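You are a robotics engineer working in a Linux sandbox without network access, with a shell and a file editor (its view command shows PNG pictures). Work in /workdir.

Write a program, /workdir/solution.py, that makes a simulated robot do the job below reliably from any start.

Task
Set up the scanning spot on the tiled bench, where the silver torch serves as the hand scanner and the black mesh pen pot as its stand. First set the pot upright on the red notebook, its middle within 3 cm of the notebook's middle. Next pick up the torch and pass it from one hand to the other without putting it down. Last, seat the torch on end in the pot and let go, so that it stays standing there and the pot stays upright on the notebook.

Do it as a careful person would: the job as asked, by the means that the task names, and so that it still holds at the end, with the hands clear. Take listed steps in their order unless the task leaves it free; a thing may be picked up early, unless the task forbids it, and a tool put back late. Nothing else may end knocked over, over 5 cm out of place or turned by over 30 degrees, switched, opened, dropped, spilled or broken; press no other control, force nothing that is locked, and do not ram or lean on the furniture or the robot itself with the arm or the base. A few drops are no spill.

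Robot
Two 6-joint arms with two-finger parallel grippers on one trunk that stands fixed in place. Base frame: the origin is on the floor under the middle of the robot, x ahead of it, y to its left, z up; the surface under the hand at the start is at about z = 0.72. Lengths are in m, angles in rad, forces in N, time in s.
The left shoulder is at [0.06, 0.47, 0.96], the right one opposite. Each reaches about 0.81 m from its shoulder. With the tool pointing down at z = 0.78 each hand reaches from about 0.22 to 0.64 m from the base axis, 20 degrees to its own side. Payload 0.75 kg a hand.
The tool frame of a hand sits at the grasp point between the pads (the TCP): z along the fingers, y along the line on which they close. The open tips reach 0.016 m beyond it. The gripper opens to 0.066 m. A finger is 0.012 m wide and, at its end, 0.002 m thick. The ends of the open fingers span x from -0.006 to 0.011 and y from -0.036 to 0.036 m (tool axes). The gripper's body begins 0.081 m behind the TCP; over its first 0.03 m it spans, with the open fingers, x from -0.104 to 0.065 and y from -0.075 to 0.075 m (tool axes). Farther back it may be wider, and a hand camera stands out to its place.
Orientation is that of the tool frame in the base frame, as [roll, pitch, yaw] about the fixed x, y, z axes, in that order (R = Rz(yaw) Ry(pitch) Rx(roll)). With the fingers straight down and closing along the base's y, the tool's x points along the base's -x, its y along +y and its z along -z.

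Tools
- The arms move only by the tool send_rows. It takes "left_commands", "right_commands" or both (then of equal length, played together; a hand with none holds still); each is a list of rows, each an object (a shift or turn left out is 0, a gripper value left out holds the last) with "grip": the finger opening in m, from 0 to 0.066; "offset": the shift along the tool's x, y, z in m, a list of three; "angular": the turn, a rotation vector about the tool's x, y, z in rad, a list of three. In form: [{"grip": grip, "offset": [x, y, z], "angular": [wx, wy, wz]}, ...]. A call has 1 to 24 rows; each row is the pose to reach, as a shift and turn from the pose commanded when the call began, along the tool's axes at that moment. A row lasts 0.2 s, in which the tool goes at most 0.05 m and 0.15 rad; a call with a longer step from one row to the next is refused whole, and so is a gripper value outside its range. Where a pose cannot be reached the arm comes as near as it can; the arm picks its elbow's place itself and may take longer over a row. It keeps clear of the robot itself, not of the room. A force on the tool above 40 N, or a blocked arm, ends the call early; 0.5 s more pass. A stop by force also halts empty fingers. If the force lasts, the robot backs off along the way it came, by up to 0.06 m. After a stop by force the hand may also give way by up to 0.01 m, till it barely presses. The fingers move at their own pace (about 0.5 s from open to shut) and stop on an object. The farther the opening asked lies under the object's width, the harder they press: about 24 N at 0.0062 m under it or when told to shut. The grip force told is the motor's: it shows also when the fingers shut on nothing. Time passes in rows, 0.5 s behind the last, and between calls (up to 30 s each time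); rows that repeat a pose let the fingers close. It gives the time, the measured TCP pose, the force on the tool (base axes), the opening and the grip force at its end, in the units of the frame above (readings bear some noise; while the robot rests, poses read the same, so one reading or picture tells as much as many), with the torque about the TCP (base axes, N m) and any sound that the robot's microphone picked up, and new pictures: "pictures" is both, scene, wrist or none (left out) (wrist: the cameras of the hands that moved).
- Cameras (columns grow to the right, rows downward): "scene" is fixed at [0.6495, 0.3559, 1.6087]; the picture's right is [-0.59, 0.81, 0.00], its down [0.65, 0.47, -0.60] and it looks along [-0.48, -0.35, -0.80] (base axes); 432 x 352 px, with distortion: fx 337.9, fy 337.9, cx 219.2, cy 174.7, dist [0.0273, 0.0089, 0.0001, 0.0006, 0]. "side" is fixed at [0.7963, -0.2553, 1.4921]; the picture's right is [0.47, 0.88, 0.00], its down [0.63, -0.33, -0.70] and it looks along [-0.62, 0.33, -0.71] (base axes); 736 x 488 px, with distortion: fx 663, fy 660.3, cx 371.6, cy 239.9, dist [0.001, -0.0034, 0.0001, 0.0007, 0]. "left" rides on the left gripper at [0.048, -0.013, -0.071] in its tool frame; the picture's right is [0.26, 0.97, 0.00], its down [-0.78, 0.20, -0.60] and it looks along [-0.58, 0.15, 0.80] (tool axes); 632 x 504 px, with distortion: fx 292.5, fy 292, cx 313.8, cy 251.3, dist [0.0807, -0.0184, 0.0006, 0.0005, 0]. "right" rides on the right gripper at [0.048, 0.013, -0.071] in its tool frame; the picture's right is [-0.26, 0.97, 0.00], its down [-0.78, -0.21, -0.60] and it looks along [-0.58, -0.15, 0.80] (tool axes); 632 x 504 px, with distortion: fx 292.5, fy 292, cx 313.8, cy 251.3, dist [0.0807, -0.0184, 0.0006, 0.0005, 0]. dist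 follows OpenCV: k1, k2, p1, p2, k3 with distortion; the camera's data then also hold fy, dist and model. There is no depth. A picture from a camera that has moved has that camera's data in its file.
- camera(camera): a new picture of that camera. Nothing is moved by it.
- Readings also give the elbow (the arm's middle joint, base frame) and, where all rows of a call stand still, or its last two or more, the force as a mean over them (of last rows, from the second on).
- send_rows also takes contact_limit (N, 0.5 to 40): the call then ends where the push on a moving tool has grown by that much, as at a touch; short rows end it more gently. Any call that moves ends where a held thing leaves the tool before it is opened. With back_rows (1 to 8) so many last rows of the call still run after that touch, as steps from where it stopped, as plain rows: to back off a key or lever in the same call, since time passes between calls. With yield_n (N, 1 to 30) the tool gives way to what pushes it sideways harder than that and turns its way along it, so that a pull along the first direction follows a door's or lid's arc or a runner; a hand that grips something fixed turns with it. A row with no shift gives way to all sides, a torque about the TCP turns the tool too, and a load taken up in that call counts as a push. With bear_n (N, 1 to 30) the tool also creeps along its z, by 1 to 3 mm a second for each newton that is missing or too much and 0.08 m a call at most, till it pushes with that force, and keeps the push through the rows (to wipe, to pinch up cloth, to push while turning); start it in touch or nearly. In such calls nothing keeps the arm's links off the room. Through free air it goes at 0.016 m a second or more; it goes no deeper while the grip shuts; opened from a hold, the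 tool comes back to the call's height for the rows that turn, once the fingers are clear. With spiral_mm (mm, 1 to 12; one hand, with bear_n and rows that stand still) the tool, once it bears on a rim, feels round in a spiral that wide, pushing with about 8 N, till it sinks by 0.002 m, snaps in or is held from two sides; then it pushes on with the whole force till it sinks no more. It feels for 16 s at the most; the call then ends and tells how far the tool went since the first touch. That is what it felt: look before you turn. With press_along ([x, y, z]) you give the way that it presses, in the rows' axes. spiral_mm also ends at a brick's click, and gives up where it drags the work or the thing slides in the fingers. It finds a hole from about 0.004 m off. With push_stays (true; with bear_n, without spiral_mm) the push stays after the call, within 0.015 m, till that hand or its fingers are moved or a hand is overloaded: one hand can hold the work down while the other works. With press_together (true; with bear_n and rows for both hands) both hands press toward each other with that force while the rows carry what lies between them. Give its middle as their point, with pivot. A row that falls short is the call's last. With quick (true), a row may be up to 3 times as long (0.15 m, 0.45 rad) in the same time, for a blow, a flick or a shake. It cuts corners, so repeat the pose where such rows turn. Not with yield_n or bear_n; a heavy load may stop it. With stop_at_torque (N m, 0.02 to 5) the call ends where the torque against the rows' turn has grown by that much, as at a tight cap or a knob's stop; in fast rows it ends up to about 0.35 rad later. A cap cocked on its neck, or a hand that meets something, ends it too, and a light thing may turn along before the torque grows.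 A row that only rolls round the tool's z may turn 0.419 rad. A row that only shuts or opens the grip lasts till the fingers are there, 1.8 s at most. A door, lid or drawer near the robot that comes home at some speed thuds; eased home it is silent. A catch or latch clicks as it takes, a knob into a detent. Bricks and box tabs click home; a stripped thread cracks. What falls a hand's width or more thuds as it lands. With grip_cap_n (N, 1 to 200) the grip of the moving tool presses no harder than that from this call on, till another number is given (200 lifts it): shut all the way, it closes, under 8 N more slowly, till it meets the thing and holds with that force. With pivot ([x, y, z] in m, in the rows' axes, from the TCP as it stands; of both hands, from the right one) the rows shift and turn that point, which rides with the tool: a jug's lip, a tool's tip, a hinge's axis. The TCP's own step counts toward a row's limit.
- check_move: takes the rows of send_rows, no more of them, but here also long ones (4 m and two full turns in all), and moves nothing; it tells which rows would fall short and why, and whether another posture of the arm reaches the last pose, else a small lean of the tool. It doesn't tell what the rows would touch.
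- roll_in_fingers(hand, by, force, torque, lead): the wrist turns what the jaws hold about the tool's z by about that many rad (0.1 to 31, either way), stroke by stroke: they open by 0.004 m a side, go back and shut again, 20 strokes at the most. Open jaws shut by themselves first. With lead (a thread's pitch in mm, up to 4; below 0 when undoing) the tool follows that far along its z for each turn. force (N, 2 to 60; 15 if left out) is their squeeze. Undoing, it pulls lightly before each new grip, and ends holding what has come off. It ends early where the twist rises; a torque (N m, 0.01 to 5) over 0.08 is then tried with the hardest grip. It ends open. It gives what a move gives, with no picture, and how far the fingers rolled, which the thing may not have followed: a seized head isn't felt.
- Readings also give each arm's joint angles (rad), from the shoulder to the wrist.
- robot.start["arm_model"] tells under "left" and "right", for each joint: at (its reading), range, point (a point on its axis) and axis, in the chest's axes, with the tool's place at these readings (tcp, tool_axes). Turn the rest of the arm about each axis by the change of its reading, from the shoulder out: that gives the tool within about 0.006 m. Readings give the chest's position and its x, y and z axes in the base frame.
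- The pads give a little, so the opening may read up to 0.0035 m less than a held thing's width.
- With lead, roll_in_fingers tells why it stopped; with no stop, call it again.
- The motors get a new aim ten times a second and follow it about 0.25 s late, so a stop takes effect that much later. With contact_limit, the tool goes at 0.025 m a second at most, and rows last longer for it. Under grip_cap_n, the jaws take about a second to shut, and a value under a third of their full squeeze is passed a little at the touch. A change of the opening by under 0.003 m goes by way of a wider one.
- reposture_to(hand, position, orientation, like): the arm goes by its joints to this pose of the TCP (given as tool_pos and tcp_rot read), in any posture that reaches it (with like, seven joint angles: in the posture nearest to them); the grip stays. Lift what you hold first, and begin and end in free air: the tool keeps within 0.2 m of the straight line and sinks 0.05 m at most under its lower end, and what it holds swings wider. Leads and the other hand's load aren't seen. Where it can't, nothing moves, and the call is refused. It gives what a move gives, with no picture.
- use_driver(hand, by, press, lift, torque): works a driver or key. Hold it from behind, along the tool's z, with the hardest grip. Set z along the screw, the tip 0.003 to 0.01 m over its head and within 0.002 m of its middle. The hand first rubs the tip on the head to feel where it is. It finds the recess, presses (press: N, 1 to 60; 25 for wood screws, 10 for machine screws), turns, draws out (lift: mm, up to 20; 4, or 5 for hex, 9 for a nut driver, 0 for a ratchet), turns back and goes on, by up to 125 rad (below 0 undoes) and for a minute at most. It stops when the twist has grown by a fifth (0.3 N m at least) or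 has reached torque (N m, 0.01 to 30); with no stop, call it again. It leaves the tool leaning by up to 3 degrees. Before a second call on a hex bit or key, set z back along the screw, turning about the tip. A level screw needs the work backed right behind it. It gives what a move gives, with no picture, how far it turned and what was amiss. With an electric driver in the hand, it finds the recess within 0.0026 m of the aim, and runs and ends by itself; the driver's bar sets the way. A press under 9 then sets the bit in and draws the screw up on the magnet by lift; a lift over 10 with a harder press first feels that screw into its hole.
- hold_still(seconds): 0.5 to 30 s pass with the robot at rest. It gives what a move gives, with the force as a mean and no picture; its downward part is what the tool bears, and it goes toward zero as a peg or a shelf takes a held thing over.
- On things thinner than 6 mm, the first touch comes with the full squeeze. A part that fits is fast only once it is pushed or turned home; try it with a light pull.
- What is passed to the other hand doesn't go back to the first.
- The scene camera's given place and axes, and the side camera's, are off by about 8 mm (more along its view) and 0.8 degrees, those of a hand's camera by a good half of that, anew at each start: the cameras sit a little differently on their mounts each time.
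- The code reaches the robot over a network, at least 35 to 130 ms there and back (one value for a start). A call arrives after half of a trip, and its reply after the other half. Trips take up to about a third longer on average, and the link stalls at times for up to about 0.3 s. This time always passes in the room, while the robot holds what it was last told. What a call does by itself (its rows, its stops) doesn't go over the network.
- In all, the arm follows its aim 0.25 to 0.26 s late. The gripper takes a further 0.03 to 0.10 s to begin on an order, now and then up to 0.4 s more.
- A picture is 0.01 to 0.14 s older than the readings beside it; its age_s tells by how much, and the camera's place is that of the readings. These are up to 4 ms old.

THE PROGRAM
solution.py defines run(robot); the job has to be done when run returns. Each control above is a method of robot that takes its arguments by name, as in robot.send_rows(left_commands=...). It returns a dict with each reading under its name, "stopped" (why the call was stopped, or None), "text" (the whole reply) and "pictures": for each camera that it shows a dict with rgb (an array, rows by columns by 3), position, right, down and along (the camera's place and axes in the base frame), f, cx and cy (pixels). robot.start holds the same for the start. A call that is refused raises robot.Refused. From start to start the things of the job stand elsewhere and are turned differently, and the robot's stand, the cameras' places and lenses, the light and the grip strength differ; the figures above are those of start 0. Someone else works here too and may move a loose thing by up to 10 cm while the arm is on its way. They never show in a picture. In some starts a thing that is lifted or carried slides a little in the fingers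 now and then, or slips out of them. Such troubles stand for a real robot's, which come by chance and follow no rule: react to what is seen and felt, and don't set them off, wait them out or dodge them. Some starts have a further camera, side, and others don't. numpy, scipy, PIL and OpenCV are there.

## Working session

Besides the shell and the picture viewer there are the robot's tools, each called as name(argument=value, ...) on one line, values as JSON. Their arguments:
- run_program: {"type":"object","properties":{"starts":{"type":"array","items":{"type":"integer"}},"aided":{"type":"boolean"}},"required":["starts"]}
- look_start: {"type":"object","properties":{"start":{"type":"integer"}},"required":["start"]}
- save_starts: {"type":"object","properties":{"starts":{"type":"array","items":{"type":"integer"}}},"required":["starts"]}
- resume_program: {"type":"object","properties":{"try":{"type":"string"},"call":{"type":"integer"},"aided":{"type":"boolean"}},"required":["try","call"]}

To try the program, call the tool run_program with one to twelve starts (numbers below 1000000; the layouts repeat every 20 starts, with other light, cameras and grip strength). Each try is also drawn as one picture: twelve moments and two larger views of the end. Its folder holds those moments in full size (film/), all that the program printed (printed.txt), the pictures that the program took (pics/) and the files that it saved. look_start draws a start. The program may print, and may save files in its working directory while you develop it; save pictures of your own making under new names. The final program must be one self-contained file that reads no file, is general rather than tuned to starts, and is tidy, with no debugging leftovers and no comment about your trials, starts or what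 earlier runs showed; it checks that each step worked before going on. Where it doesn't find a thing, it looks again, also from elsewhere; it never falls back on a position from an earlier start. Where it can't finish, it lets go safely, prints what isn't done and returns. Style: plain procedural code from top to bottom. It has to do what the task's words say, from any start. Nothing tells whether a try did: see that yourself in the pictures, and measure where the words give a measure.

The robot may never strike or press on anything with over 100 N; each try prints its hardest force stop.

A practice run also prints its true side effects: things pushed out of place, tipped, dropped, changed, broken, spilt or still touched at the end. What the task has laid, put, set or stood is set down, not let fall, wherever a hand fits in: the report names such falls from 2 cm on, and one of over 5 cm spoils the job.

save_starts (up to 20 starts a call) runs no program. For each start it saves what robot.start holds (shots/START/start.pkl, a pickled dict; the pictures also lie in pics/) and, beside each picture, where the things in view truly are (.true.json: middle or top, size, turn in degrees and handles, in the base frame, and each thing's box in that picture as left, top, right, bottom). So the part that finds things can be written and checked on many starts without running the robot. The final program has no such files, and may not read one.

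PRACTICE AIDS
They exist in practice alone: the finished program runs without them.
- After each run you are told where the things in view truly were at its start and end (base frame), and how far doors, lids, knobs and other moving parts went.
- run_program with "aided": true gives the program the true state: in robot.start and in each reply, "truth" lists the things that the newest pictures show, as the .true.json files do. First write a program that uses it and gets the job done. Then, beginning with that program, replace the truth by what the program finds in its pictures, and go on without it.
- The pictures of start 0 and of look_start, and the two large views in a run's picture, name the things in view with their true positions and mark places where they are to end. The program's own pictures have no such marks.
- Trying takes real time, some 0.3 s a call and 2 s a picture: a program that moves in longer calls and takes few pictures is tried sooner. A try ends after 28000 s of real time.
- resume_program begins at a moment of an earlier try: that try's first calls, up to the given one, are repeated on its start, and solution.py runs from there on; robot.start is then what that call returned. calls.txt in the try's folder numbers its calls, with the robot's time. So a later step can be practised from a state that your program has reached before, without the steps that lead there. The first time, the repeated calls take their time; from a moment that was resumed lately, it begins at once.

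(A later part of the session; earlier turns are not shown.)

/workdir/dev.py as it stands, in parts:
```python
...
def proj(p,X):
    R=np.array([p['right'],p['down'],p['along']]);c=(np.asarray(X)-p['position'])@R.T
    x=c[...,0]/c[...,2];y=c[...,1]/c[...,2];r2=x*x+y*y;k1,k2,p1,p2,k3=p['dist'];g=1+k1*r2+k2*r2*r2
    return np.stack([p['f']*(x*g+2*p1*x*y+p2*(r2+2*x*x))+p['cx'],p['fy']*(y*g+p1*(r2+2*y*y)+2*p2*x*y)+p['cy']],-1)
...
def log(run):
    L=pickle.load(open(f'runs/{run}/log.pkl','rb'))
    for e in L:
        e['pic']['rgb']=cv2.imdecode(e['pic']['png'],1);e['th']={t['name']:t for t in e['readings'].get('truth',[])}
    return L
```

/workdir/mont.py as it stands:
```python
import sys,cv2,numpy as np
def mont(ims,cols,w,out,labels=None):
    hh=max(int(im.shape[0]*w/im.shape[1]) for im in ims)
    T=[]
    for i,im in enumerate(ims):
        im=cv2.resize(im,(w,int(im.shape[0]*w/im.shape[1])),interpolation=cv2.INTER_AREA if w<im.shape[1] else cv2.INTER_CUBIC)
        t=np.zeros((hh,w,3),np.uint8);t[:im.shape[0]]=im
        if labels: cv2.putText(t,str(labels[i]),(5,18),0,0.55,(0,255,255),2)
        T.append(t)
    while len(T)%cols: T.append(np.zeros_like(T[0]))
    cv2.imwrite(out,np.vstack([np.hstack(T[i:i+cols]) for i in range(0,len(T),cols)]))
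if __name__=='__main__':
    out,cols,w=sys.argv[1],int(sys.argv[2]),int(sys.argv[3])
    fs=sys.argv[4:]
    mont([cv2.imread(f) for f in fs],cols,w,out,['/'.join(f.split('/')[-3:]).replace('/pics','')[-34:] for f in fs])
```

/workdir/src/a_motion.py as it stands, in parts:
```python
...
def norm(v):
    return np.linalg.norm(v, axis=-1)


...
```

```bash
cd /workdir; ls runs runs/005_start3; for s in 1 2 9 13; do echo == $s; grep -E 'STOP|TEXT|MOVED|refused|plan|handover| down | shut | open | offer | in  | hover ' runs/005_start$s/out.txt | sed -E 's/ q\[[^]]*\]//' | cut -c1-170; done; python3 - <<'E'
from dev import *
ims=[];lab=[]
for s in(1,2,9,13):
    L={e['tag']:e for e in log(f'005_start{s}')}
    for t in('pot_hover','torch_far','take_far','seatA','seatB'): ims.append(L[t]['pic']['rgb'][...,::-1]);lab.append(f'{s} {t}')
mont(ims,5,400,'v/a.png',lab)
E
```

```text
runs:
002_start0
003_start1
003_start6
004_start1
005_start1
005_start12
005_start13
005_start15
005_start2
005_start3
005_start4
005_start9

runs/005_start3:
out.txt
pics
printed.txt
solution.py
== 1
pot plan 0.008021199505710216 right [1.         0.         0.17453293]
POT MOVED
pot plan 0.008050222262779641 right [1.         0.         0.17453293]
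  14.7 in           r [ 0.356 -0.109  0.808] g0.0661/0.1 F[1.9, 2.4, 4.1] | pen pot [0.388, -0.131, 0.769] tilt 0 intool [  1. -39.  38.] 
  16.4 shut         r [ 0.355 -0.11   0.806] g0.0031/21.4 F[4.2, 6.6, 7.8] | pen pot [0.384, -0.125, 0.769] tilt 1 intool [ -4. -33.  37.] 
  26.3 hover        r [0.267 0.044 0.848] g0.0021/21.2 F[-2.1, -5.4, 2.4] | pen pot [0.298, 0.042, 0.791] tilt 2 intool [ -7. -31.  56.] 
  30.0 down         r [0.268 0.045 0.839] g0.0025/20.8 F[-1.7, 0.0, 7.0] | pen pot [0.3, 0.043, 0.783] tilt 2 intool [ -6. -32.  56.] 
  31.4 open         r [0.268 0.043 0.833] g0.0451/0.1 F[0.9, 4.7, 2.8] | pen pot [0.3, 0.044, 0.782] tilt 0 intool [-10. -31.  51.] 
torch plan 0.03424925694637119 [180.  -5.   0.]
  47.0 in           l [0.296 0.342 0.747] g0.0660/0.1 F[1.4, -0.7, 7.1] | torch [0.296, 0.343, 0.742] tilt 0 intool [-1.  1.  5.] 
  48.7 shut         l [0.296 0.341 0.747] g0.0293/21.0 F[2.4, 0.6, 9.7] | torch [0.298, 0.338, 0.742] tilt 1 intool [-1. -4.  5.] 
seat plan 0.17732430762174345 [64.97090295 15.        ] [ 1.13  0.56  2.   -0.   -0.73 -0.  ] [ 1.13  0.26  1.95 -0.   -0.38  0.  ]
handover -0.2890943223773529 [ 0.38 -0.1   0.93 -0.06 -0.06  4.75  0.96] [ 0.36289563 -0.08107654  0.733     ]
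refused 2.0826613526410815
refused 1.0476613526410816
  57.0 offer        l [ 0.378 -0.097  0.914] g0.0293/20.3 F[-10.9, 12.4, 4.3] err[ -1.   4. -15.] | torch [0.357, -0.105, 0.92] tilt 91 intool [ -7. -21.   7.] 
  60.0 offer        l [ 0.378 -0.101  0.924] g0.0292/20.8 F[10.7, -9.8, -8.9] err[-0.  0. -6.] | torch [0.357, -0.108, 0.93] tilt 93 intool [ -7. -21.   6.] 
  69.3 in           r [ 0.354 -0.105  0.988] g0.0660/0.0 F[-7.5, -10.5, 2.6] err[ 1. -0.  0.] | torch [0.356, -0.108, 0.93] tilt 92 intool [56.  1. 14.] 
  71.0 shut         r [ 0.357 -0.105  0.989] g0.0265/21.3 F[-4.5, -7.0, 4.1] err[ 3. -1.  1.] | torch [0.35, -0.11, 0.929] tilt 100 intool [60.  8.  8.] 
  72.4 open         r [ 0.355 -0.104  0.987] g0.0258/20.8 F[-5.4, -5.2, 2.2] err[ 2.  1. -0.] | torch [0.347, -0.107, 0.926] tilt 99 intool [60. 10.  9.] 
  80.8 hover        r [0.3   0.045 1.002] g0.0258/21.0 F[-0.5, -4.9, -2.8] err[ 0.  1. -3.] | torch [0.288, 0.044, 0.94] tilt 96 intool [62. 11. 10.] 
  86.5 hover        r [0.312 0.043 1.007] g0.0261/21.0 F[-6.5, -10.7, -4.2] | torch [0.3, 0.043, 0.945] tilt 95 intool [61. 11. 11.] 
  93.8 down         r [0.313 0.044 0.882] g0.0258/20.8 F[-3.6, -6.5, 9.2] err[1. 1. 1.] | torch [0.301, 0.044, 0.82] tilt 95 intool [61. 11. 10.] 
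  96.4 open         r [0.313 0.044 0.882] g0.0662/0.2 F[0.1, -0.7, 0.8] | torch [0.3, 0.041, 0.819] tilt 93 intool [63. 11.  7.] 
== 2
pot plan 1.1991286976790219 right [-1.          0.34906585 -0.52359878]
   7.7 in           r [ 0.376 -0.192  0.808] g0.0662/0.0 F[2.3, 2.9, 5.1] | pen pot [0.365, -0.157, 0.769] tilt 0 intool [15. 36. 36.] 
   9.8 shut         r [ 0.376 -0.192  0.807] g0.0045/19.5 F[-3.0, -4.9, 3.6] | pen pot [0.361, -0.155, 0.769] tilt 0 intool [17. 40. 34.] 
  20.4 hover        r [0.417 0.042 0.846] g0.0039/19.5 F[-2.4, -3.6, 1.7] | pen pot [0.399, 0.073, 0.803] tilt 7 intool [16. 35. 39.] 
  24.1 down         r [0.418 0.043 0.826] g0.0038/19.5 F[-9.2, -15.1, 5.5] | pen pot [0.4, 0.075, 0.785] tilt 5 intool [15. 37. 38.] 
  25.5 open         r [0.417 0.042 0.821] g0.0455/0.0 F[-8.6, -16.2, 1.8] | pen pot [0.404, 0.074, 0.782] tilt 0 intool [10. 34. 38.] 
torch plan 0.011512982233515946 [180.   0.   0.]
  40.4 in           l [0.411 0.246 0.742] g0.0658/0.0 F[2.1, -0.6, 5.4] | torch [0.412, 0.246, 0.742] tilt 0 intool [-1.  0.  0.] 
  41.9 shut         l [0.411 0.246 0.742] g0.0277/19.5 F[1.3, -0.2, 7.8] | torch [0.412, 0.247, 0.742] tilt 0 intool [-1.  1. -0.] 
seat plan 0.28434968454572696 [57.69266555 10.        ] [ 1.01  0.75  1.67  0.   -0.67 -0.  ] [ 1.01  0.48  1.64  0.   -0.38 -0.  ]
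handover -0.23758092444197382 [ 0.35 -0.07  0.93  0.   -0.02 -1.29  1.17] [ 0.38069347 -0.06404639  0.733     ]
  49.5 offer        l [ 0.351 -0.072  0.922] g0.0277/19.4 F[2.7, -5.1, 3.7] err[ 2.  1. -7.] | torch [0.358, -0.071, 0.92] tilt 90 intool [2. 7. 1.] 
  52.5 offer        l [ 0.349 -0.073  0.924] g0.0277/19.4 F[5.8, -6.5, -5.3] err[-1.  0. -6.] | torch [0.356, -0.072, 0.922] tilt 90 intool [2. 7. 1.] 
  61.6 in           r [ 0.356 -0.072  0.981] g0.0661/0.0 F[-7.8, -11.0, 1.5] err[1. 1. 1.] | torch [0.355, -0.071, 0.922] tilt 91 intool [59.  2. 10.] 
  63.1 shut         r [ 0.359 -0.072  0.983] g0.0246/20.4 F[-1.3, -5.3, 5.5] err[4. 1. 3.] | torch [0.347, -0.074, 0.92] tilt 98 intool [63. 11.  3.] 
  64.5 open         r [ 0.358 -0.07   0.982] g0.0246/20.5 F[-2.2, -2.4, 3.9] err[3. 2. 2.] | torch [0.345, -0.072, 0.92] tilt 98 intool [62. 12.  4.] 
  74.8 hover        r [0.405 0.076 1.002] g0.0244/20.2 F[9.2, 12.8, -1.8] err[ 1.  2. -3.] | torch [0.391, 0.075, 0.941] tilt 98 intool [61. 11.  3.] 
  81.5 hover        r [0.419 0.072 1.011] g0.0244/20.2 F[-8.8, -14.8, -0.9] | torch [0.405, 0.072, 0.95] tilt 98 intool [61. 11.  3.] 
  88.7 down         r [0.416 0.073 0.882] g0.0242/20.1 F[-6.1, -8.5, 8.8] err[-2.  0.  2.] | torch [0.401, 0.072, 0.82] tilt 98 intool [62. 12.  1.] 
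  90.4 open         r [0.417 0.073 0.879] g0.0660/0.1 F[-4.4, -5.2, 4.5] | torch [0.406, 0.066, 0.819] tilt 93 intool [61.  6. -1.] 
== 9
pot plan 0.00035093635334526623 left [1. 0. 0.]
  10.0 in           l [0.349 0.072 0.806] g0.0660/0.1 F[-3.0, 4.9, 2.7] | pen pot [0.317, 0.052, 0.769] tilt 0 intool [ -1. -38.  37.] 
  11.6 shut         l [0.348 0.072 0.805] g0.0035/23.8 F[0.0, 1.7, 4.8] | pen pot [0.313, 0.051, 0.771] tilt 3 intool [ -0. -41.  34.] 
  20.6 hover        l [0.353 0.271 0.851] g0.0035/24.3 F[6.4, -5.9, -5.4] | pen pot [0.327, 0.24, 0.814] tilt 3 intool [  0. -40.  37.] 
  24.2 down         l [0.356 0.27  0.834] g0.0035/23.5 F[2.2, -0.7, 5.0] | pen pot [0.331, 0.239, 0.797] tilt 3 intool [ -0. -40.  37.] 
  25.6 open         l [0.356 0.27  0.833] g0.0449/0.0 F[1.7, -1.6, 5.5] | pen pot [0.332, 0.236, 0.782] tilt 0 intool [ -2. -41.  51.] 
torch plan 0.027643217734687222 [180.  -5.   0.]
TORCH MOVED
torch plan 0.03271237684215233 [180.  -5.   0.]
  49.4 in           l [0.317 0.391 0.745] g0.0663/0.0 F[1.3, 1.1, 6.3] | torch [0.319, 0.392, 0.742] tilt 0 intool [-2. -0.  3.] 
  51.0 shut         l [0.317 0.391 0.744] g0.0295/24.3 F[3.8, -1.2, 6.0] | torch [0.319, 0.392, 0.742] tilt 0 intool [-2.  0.  2.] 
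seat plan 5.547676425689326 [68.92986659 15.        ] [ 1.2   1.06  0.94 -0.   -0.16 -0.  ] [ 1.2   0.87  0.87  0.    0.09 -0.  ]
handover -0.23164594910877082 [ 0.32  0.06  0.93  0.02 -0.03  4.94  1.17] [0.32062469 0.0964629  0.733     ]
  58.8 offer        l [0.324 0.063 0.925] g0.0296/24.0 F[1.0, -2.7, 4.2] err[ 1.  1. -5.] | torch [0.334, 0.067, 0.933] tilt 91 intool [-7. 11. -3.] 
  61.7 offer        l [0.322 0.062 0.927] g0.0296/23.9 F[0.9, -2.7, -3.6] err[-1.  0. -3.] | torch [0.332, 0.067, 0.935] tilt 91 intool [-8. 11. -3.] 
  70.7 in           r [0.331 0.065 0.994] g0.0660/0.0 F[-4.2, -11.0, 2.4] err[ 0. -1.  1.] | torch [0.332, 0.067, 0.935] tilt 92 intool [57.  1. 16.] 
  72.3 shut         r [0.328 0.067 0.994] g0.0266/24.5 F[-6.6, -7.7, 3.2] err[-3.  1.  1.] | torch [0.334, 0.067, 0.935] tilt 87 intool [57. -5. 16.] 
  73.7 open         r [0.329 0.066 0.99 ] g0.0266/23.5 F[-3.1, -5.5, 1.5] err[-1.  1. -3.] | torch [0.335, 0.067, 0.932] tilt 87 intool [56. -4. 16.] 
  83.9 hover        r [0.332 0.238 1.001] g0.0268/24.0 F[7.9, 23.7, -3.3] err[ 1.  2. -4.] | torch [0.335, 0.236, 0.942] tilt 89 intool [57. -3. 15.] 
  90.0 hover        r [0.329 0.236 1.005] g0.0268/24.3 F[9.8, 29.9, -6.5] | torch [0.331, 0.235, 0.946] tilt 89 intool [57. -3. 15.] 
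  97.9 down         r [0.328 0.236 0.879] g0.0267/23.6 F[-9.0, -23.9, 7.2] err[-1. -0. -1.] | torch [0.333, 0.233, 0.82] tilt 90 intool [57. -5. 14.] 
  99.3 open         r [0.328 0.236 0.878] g0.0661/0.1 F[-8.5, -18.0, 6.5] | torch [0.33, 0.237, 0.819] tilt 93 intool [57. -1. 16.] 
== 13
pot plan 0.20394693083626836 right [1.         0.08726646 0.6981317 ]
   7.9 in           r [ 0.313 -0.158  0.806] g0.0658/0.3 F[2.9, 2.1, 6.6] | pen pot [0.351, -0.161, 0.769] tilt 0 intool [  4. -38.  37.] 
   9.7 shut         r [ 0.312 -0.158  0.804] g0.0022/33.1 F[6.4, 5.7, 8.9] | pen pot [0.35, -0.167, 0.769] tilt 0 intool [ 10. -38.  35.] 
  19.8 hover        r [ 0.428 -0.035  0.844] g0.0022/33.2 F[4.2, 5.1, 3.8] | pen pot [0.466, -0.044, 0.809] tilt 1 intool [ 10. -38.  34.] 
  23.6 down         r [ 0.43  -0.034  0.818] g0.0022/33.5 F[-2.1, -2.8, 4.5] | pen pot [0.468, -0.042, 0.782] tilt 1 intool [  9. -39.  35.] 
  25.5 open         r [ 0.43  -0.034  0.818] g0.0455/0.1 F[-2.5, -2.6, -1.5] | pen pot [0.468, -0.043, 0.782] tilt 0 intool [ 10. -38.  35.] 
torch plan 3.4980874467094116 [180.  40.   0.]
  41.7 in           l [0.585 0.065 0.736] g0.0659/0.0 F[-8.9, 7.2, 7.8] | torch [0.583, 0.065, 0.742] tilt 0 intool [-2. -1. -5.] 
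  43.4 shut         l [0.585 0.065 0.736] g0.0285/33.1 F[-1.4, -0.5, 4.0] | torch [0.587, 0.074, 0.742] tilt 0 intool [-1.  9. -6.] 
seat plan 0.23270854744475708 [41.30351136 15.        ] [ 0.85  0.61  1.9   0.2  -0.68 -0.12] [ 0.85  0.32  1.85  0.36 -0.36 -0.31]
handover -0.36853672018975714 [ 0.38 -0.11  0.98  0.17  0.07  5.2   0.77] [ 0.3694272 -0.1424153  0.733    ]
refused 0.9449690882037414
  51.7 offer        l [ 0.383 -0.112  0.974] g0.0279/33.0 F[3.1, -5.3, 3.0] err[ 2. -1. -9.] | torch [0.401, -0.092, 0.979] tilt 81 intool [-9. 25. -6.] 
  54.7 offer        l [ 0.381 -0.111  0.975] g0.0282/32.8 F[2.3, -2.2, -8.6] err[ 0.  0. -8.] | torch [0.399, -0.091, 0.981] tilt 81 intool [-9. 25. -5.] 
  64.3 in           r [ 0.404 -0.1    1.038] g0.0659/0.0 F[-8.2, -9.2, -1.0] err[1. 1. 0.] | torch [0.399, -0.091, 0.983] tilt 82 intool [54.  0. 13.] 
  66.1 shut         r [ 0.404 -0.1    1.038] g0.0279/32.6 F[-5.0, -5.3, 1.0] err[1. 1. 1.] | torch [0.399, -0.091, 0.983] tilt 82 intool [55.  0. 13.] 
  67.5 open         r [ 0.404 -0.1    1.038] g0.0279/32.8 F[-5.7, -3.9, -0.1] err[1. 1. 0.] | torch [0.399, -0.091, 0.983] tilt 82 intool [55.  0. 13.] 
  77.5 hover        r [ 0.469 -0.043  1.001] g0.0280/33.0 F[-6.1, -5.5, -0.6] err[ 1.  0. -4.] | torch [0.477, -0.04, 0.94] tilt 97 intool [57. -3. 24.] 
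  83.2 hover        r [ 0.46  -0.046  1.006] g0.0280/33.1 F[11.9, 13.7, -3.1] | torch [0.468, -0.043, 0.945] tilt 97 intool [56. -3. 24.] 
  90.9 down         r [ 0.46  -0.047  0.882] g0.0280/33.1 F[-7.3, -6.4, 8.1] err[ 1. -0.  2.] | torch [0.469, -0.046, 0.821] tilt 97 intool [57. -5. 23.] 
  93.3 open         r [ 0.46  -0.047  0.882] g0.0657/0.1 F[-1.0, -0.5, 1.1] | torch [0.483, -0.043, 0.819] tilt 93 intool [ 56. -12.  35.] 
```

View /workdir/v/a.png

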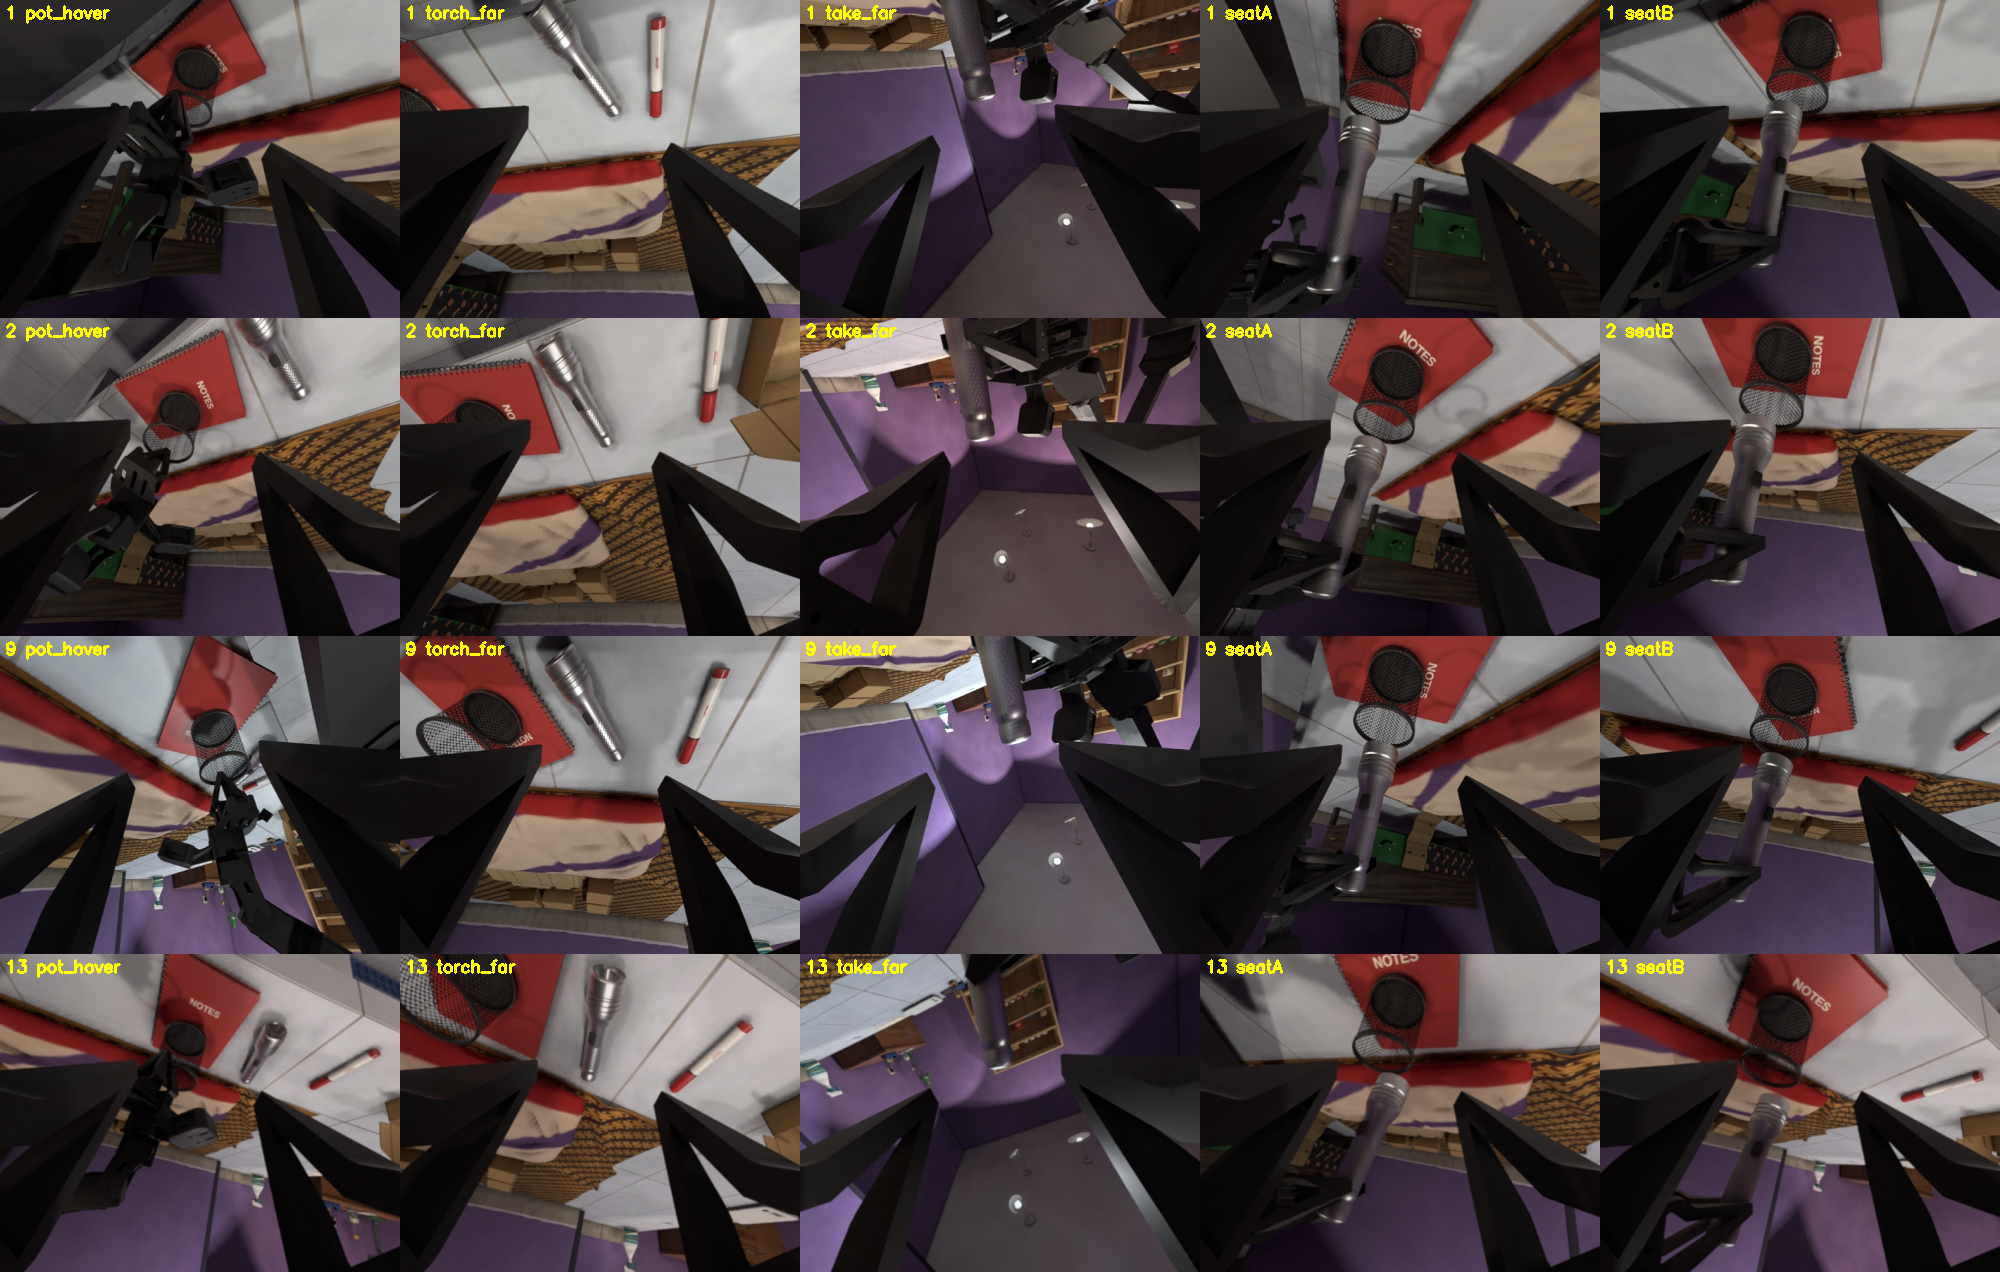

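```bash
cd /workdir; for s in 3 4 12 15; do ls runs/005_start$s/pics | wc -l; tail -2 runs/005_start$s/out.txt | cut -c1-150; tail -2 runs/005_start$s/printed.txt| cut -c1-150; done; python3 - <<'E'
from dev import *
ims=[]
for run,tag in(('005_start9','torch_far'),('005_start2','torch_far'),('003_start6','torch_far')):
    e=[e for e in log(run) if e['tag']==tag][-1];t=e['th']['torch'];y=np.radians(t['yaw']);u=np.array([np.cos(y),np.sin(y),0.05]);c=np.array(t['centre'])-[0,0,.003]
    v=np.cross(u,e['pic']['position']-c);v/=np.linalg.norm(v)
    a,b=np.meshgrid(np.arange(-110,110,1/6)/1000,np.arange(-36,36,1/6)/1000)
    uv=proj(e['pic'],c+a[...,None]*u+b[...,None]*v).astype(np.float32)
    im=cv2.remap(e['pic']['rgb'][...,::-1],uv[...,0],uv[...,1],cv2.INTER_CUBIC)
    for k in range(0,220,10): cv2.line(im,(k*6,0),(k*6,8),(0,255,0))
    ims.append(im)
cv2.imwrite('v/a.png',np.vstack(ims))
E
```

```text
44
  75.5 hover        r [0.448 0.022 1.   ] q[ 0.9   0.44  1.73  0.01 -0.42 -0.01] g0.0255/32.9 F[5.0, 4.9, -4.8] err[ 1.  1. -5.] | torch [0.442, 0.022
offset [ 0.006 -0.001 -0.   ]
44
offset [ 0.005 -0.005 -0.   ]
  86.6 hover        r [0.286 0.185 1.003] q[ 1.34  0.66  1.33  1.02 -0.41 -0.92] g0.0253/27.3 F[3.1, 14.6, -11.7] | torch [0.281, 0.188, 0.95] tilt 92
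42
  74.3 back         r [ 0.354 -0.019  0.981] q[ 0.91  0.27  2.11 -0.38 -0.68  0.22] g0.0263/33.0 F[-5.9, -4.9, 1.9] err[ 0.  0. -2.] | torch [0.36, -0
  83.4 hover        r [0.418 0.104 1.   ] q[ 1.08  0.6   1.45  0.68 -0.38 -0.61] g0.0262/33.1 F[6.8, 12.9, -4.6] err[ 0.  2. -5.] | torch [0.422, 0.10
42
  69.8 back         r [ 0.394 -0.125  1.04 ] q[ 0.79 -0.01  2.3  -0.06 -0.62  0.27] g0.0250/29.9 F[-5.1, -4.5, 1.0] err[0. 2. 0.] | torch [0.392, -0.1
  78.3 hover        r [0.493 0.002 1.002] q[ 0.83  0.48  1.66  0.01 -0.39 -0.01] g0.0250/29.6 F[2.0, -0.5, 0.2] err[ 0.  1. -3.] | torch [0.497, -0.00
```

View /workdir/v/a.png

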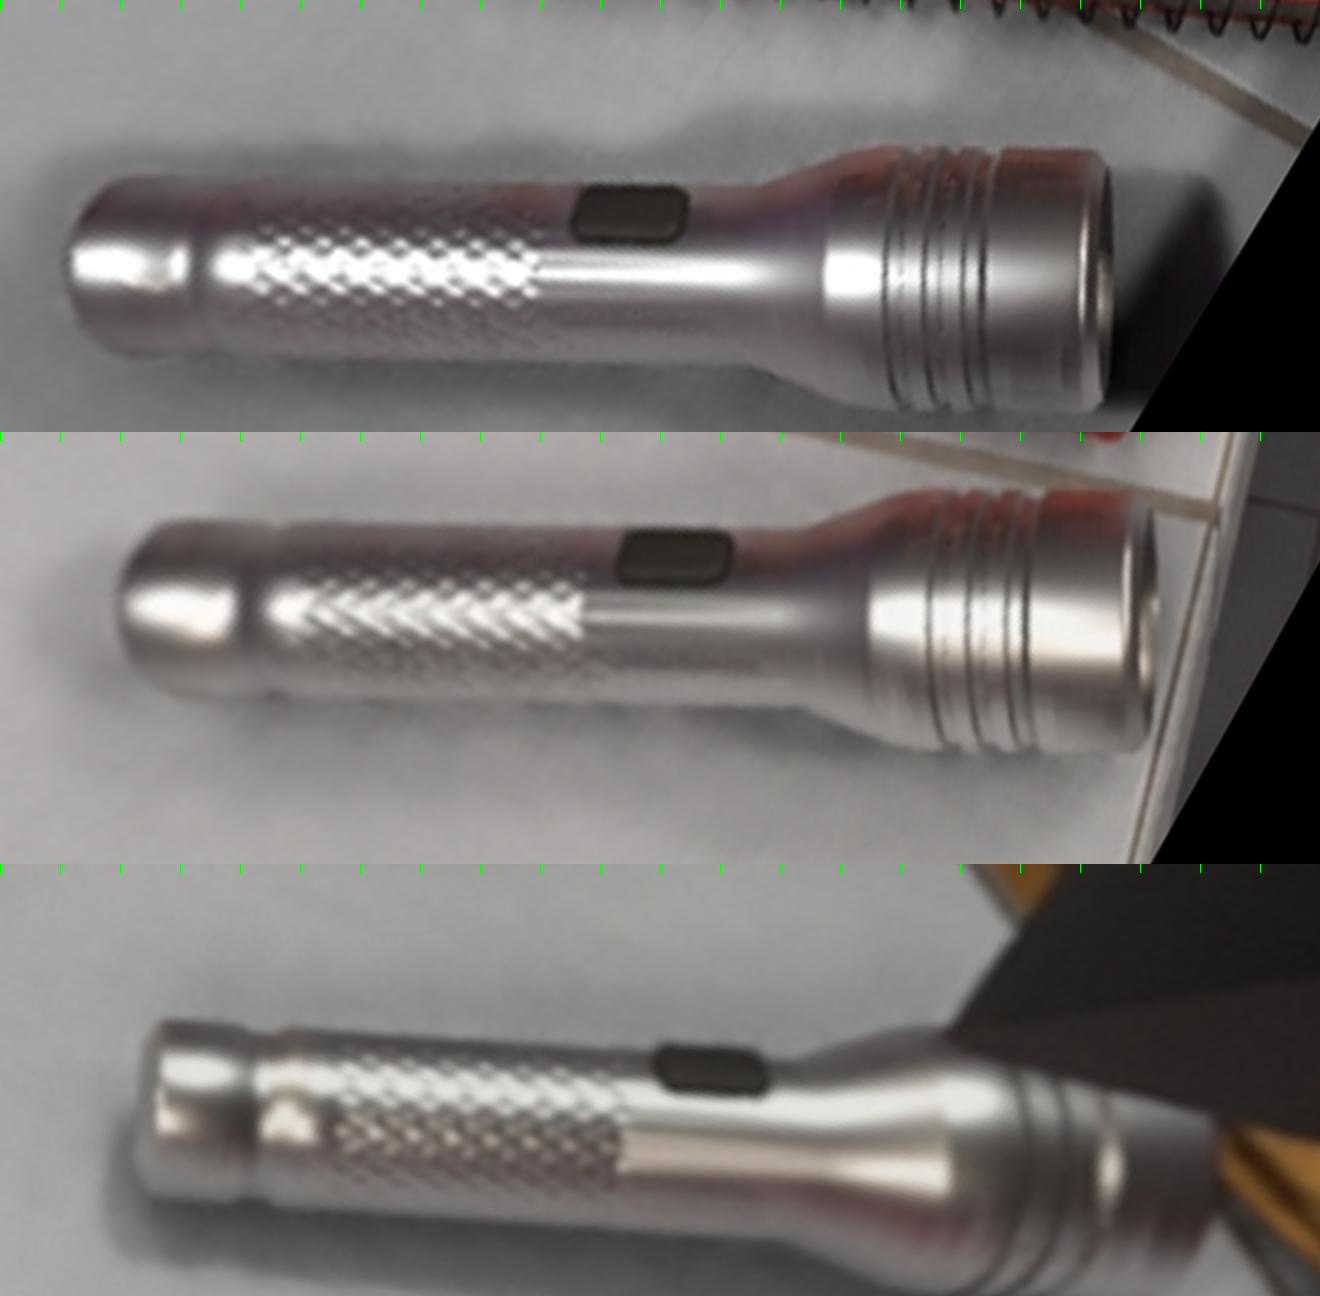

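run_program(starts=[3,4,12,15], aided=true)

```text
start 3: the program ran to its end; ended at 92 s after 80 calls; force stops 0; side effects: none; picture: runs/006_start3/film.png
truly, at the start (base frame, m): pen pot middle [0.323, -0.211, 0.769], turned 63.0 degrees; notebook middle [0.447, 0.014, 0.726], turned 46.0 degrees; torch middle [0.562, 0.148, 0.742], turned 123.0 degrees; low wooden cupboard middle [0.202, -1.208, 0.95], turned -135.0 degrees; striped cushion middle [0.547, -0.344, 0.75]; marker pen middle [0.606, 0.21, 0.729], turned -45.0 degrees
truly, at the end (base frame, m): pen pot middle [0.449, 0.019, 0.782], turned 76.0 degrees; notebook middle [0.447, 0.014, 0.726], turned 46.0 degrees; torch middle [0.451, 0.014, 0.819], turned -73.0 degrees; low wooden cupboard middle [0.202, -1.208, 0.95], turned -135.0 degrees; marker pen middle [0.606, 0.21, 0.729], turned -45.0 degrees; striped cushion middle [0.547, -0.344, 0.75]
truly, parts that move: first side wall of the open box turns from 90 (shut) to 0 (open) degrees: 90 at the start, 90 to 90 on the way, 90 at the end; first lid wing of the open box turns from 90 (shut) to 0 (open) degrees: 6 at the start, 6 to 6 on the way, 6 at the end; first front ear of the open box turns from 90 (shut) to 0 (open) degrees: 90 at the start, 90 to 90 on the way, 90 at the end; first back ear of the open box turns from 90 (shut) to 0 (open) degrees: 90 at the start, 90 to 90 on the way, 90 at the end; lid of the open box turns from 90 (shut) to -10 (open) degrees: -8 at the start, -8 to -8 on the way, -8 at the end; rim fold of the open box turns from 90 (shut) to 0 (open) degrees: 90 at the start, 90 to 90 on the way, 90 at the end; front wall of the open box turns from 90 (shut) to 0 (open) degrees: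 90 at the start, 90 to 90 on the way, 90 at the end; back wall of the open box turns from 90 (shut) to 0 (open) degrees: 90 at the start, 90 to 90 on the way, 90 at the end

start 4: the program ran to its end; ended at 101 s after 84 calls; force stops 0; side effects: none; picture: runs/006_start4/film.png
truly, at the start (base frame, m): pen pot middle [0.342, -0.019, 0.769], turned -105.0 degrees; notebook middle [0.285, 0.193, 0.726], turned 72.0 degrees; torch middle [0.322, 0.488, 0.742], turned -135.0 degrees; low wooden cupboard middle [0.997, -0.762, 0.95], turned -90.0 degrees; marker pen middle [0.28, 0.586, 0.729], turned 0.0 degrees; striped cushion middle [0.63, 0.093, 0.75]; first lid wing of the open box middle [0.323, 0.743, 0.819], turned to 6.0 degrees (shut 90.0, open 0.0)
truly, at the end (base frame, m): pen pot middle [0.282, 0.191, 0.782], turned -89.0 degrees; notebook middle [0.285, 0.193, 0.726], turned 72.0 degrees; torch middle [0.28, 0.191, 0.819], turned -43.0 degrees; low wooden cupboard middle [0.997, -0.762, 0.95], turned -90.0 degrees; striped cushion middle [0.63, 0.093, 0.75]; marker pen middle [0.28, 0.586, 0.729], turned 0.0 degrees
truly, parts that move: first lid wing of the open box turns from 90 (shut) to 0 (open) degrees: 6 at the start, 6 to 6 on the way, 6 at the end; first side wall of the open box turns from 90 (shut) to 0 (open) degrees: 90 at the start, 90 to 90 on the way, 90 at the end; tuck flap of the open box turns from 90 (shut) to 0 (open) degrees: 4 at the start, 4 to 4 on the way, 4 at the end; lid of the open box turns from 90 (shut) to -10 (open) degrees: -8 at the start, -8 to -8 on the way, -8 at the end; back wall of the open box turns from 90 (shut) to 0 (open) degrees: 90 at the start, 90 to 90 on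 the way, 90 at the end; first back ear of the open box turns from 90 (shut) to 0 (open) degrees: 90 at the start, 90 to 90 on the way, 90 at the end; locking flap of the open box turns from 90 (shut) to 0 (open) degrees: 90 at the start, 90 to 90 on the way, 90 at the end; second side wall of the open box turns from 90 (shut) to 0 (open) degrees: 90 at the start, 90 to 90 on the way, 90 at the end

start 12: the program ran to its end; ended at 98 s after 82 calls; force stops 0; side effects: none; picture: runs/006_start12/film.png
truly, at the start (base frame, m): pen pot middle [0.316, -0.152, 0.769], turned 89.0 degrees; notebook middle [0.415, 0.11, 0.726], turned 83.0 degrees; torch middle [0.434, 0.291, 0.742], turned 17.0 degrees; low wooden cupboard middle [1.097, -0.912, 0.95], turned -90.0 degrees; marker pen middle [0.38, 0.379, 0.729], turned 0.0 degrees; first lid wing of the open box middle [0.423, 0.594, 0.819], turned to 6.0 degrees (shut 90.0, open 0.0)
truly, at the end (base frame, m): pen pot middle [0.417, 0.102, 0.782], turned 111.0 degrees; notebook middle [0.415, 0.11, 0.726], turned 83.0 degrees; torch middle [0.417, 0.103, 0.819], turned -83.0 degrees; low wooden cupboard middle [1.097, -0.912, 0.95], turned -90.0 degrees; marker pen middle [0.38, 0.379, 0.729], turned 0.0 degrees; striped cushion middle [0.73, -0.056, 0.75]
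truly, parts that move: first lid wing of the open box turns from 90 (shut) to 0 (open) degrees: 6 at the start, 6 to 6 on the way, 6 at the end; tuck flap of the open box turns from 90 (shut) to 0 (open) degrees: 4 at the start, 4 to 4 on the way, 4 at the end; lid of the open box turns from 90 (shut) to -10 (open) degrees: -8 at the start, -8 to -8 on the way, -8 at the end; first side wall of the open box turns from 90 (shut) to 0 (open) degrees: 90 at the start, 90 to 90 on the way, 90 at the end; first back ear of the open box turns from 90 (shut) to 0 (open) degrees: 90 at the start, 90 to 90 on the way, 90 at the end; rim fold of the open box turns from 90 (shut) to 0 (open) degrees: 90 at the start, 90 to 90 on the way, 90 at the end; back wall of the open box turns from 90 (shut) to 0 (open) degrees: 90 at the start, 90 to 90 on the way, 90 at the end; locking flap of the open box turns from 90 (shut) to 0 (open) degrees: 90 at the start, 90 to 90 on the way, 90 at the end

start 15: the program ran to its end; ended at 95 s after 77 calls; force stops 0; side effects: none; picture: runs/006_start15/film.png
truly, at the start (base frame, m): pen pot middle [0.317, -0.293, 0.769], turned 21.0 degrees; notebook middle [0.489, -0.003, 0.726], turned 165.0 degrees; torch middle [0.708, 0.161, 0.742], turned 139.0 degrees; low wooden cupboard middle [0.272, -1.208, 0.95], turned -135.0 degrees
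truly, at the end (base frame, m): pen pot middle [0.498, 0.007, 0.782], turned 32.0 degrees; notebook middle [0.489, -0.003, 0.726], turned 165.0 degrees; torch middle [0.506, 0.013, 0.819], turned -79.0 degrees; low wooden cupboard middle [0.272, -1.208, 0.95], turned -135.0 degrees; striped cushion middle [0.618, -0.344, 0.75]; marker pen middle [0.704, 0.237, 0.729], turned -45.0 degrees
truly, parts that move: first lid wing of the open box turns from 90 (shut) to 0 (open) degrees: 6 at the start, 6 to 6 on the way, 6 at the end; first side wall of the open box turns from 90 (shut) to 0 (open) degrees: 90 at the start, 90 to 90 on the way, 90 at the end; tuck flap of the open box turns from 90 (shut) to 0 (open) degrees: 4 at the start, 4 to 4 on the way, 4 at the end; lid of the open box turns from 90 (shut) to -10 (open) degrees: -8 at the start, -8 to -8 on the way, -8 at the end; rim fold of the open box turns from 90 (shut) to 0 (open) degrees: 90 at the start, 90 to 90 on the way, 90 at the end; locking flap of the open box turns from 90 (shut) to 0 (open) degrees: 90 at the start, 90 to 90 on the way, 90 at the end; front wall of the open box turns from 90 (shut) to 0 (open) degrees: 90 at the start, 90 to 90 on the way, 90 at the end; back wall of the open box turns from 90 (shut) to 0 (open) degrees: 90 at the start, 90 to 90 on the way, 90 at the end
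```

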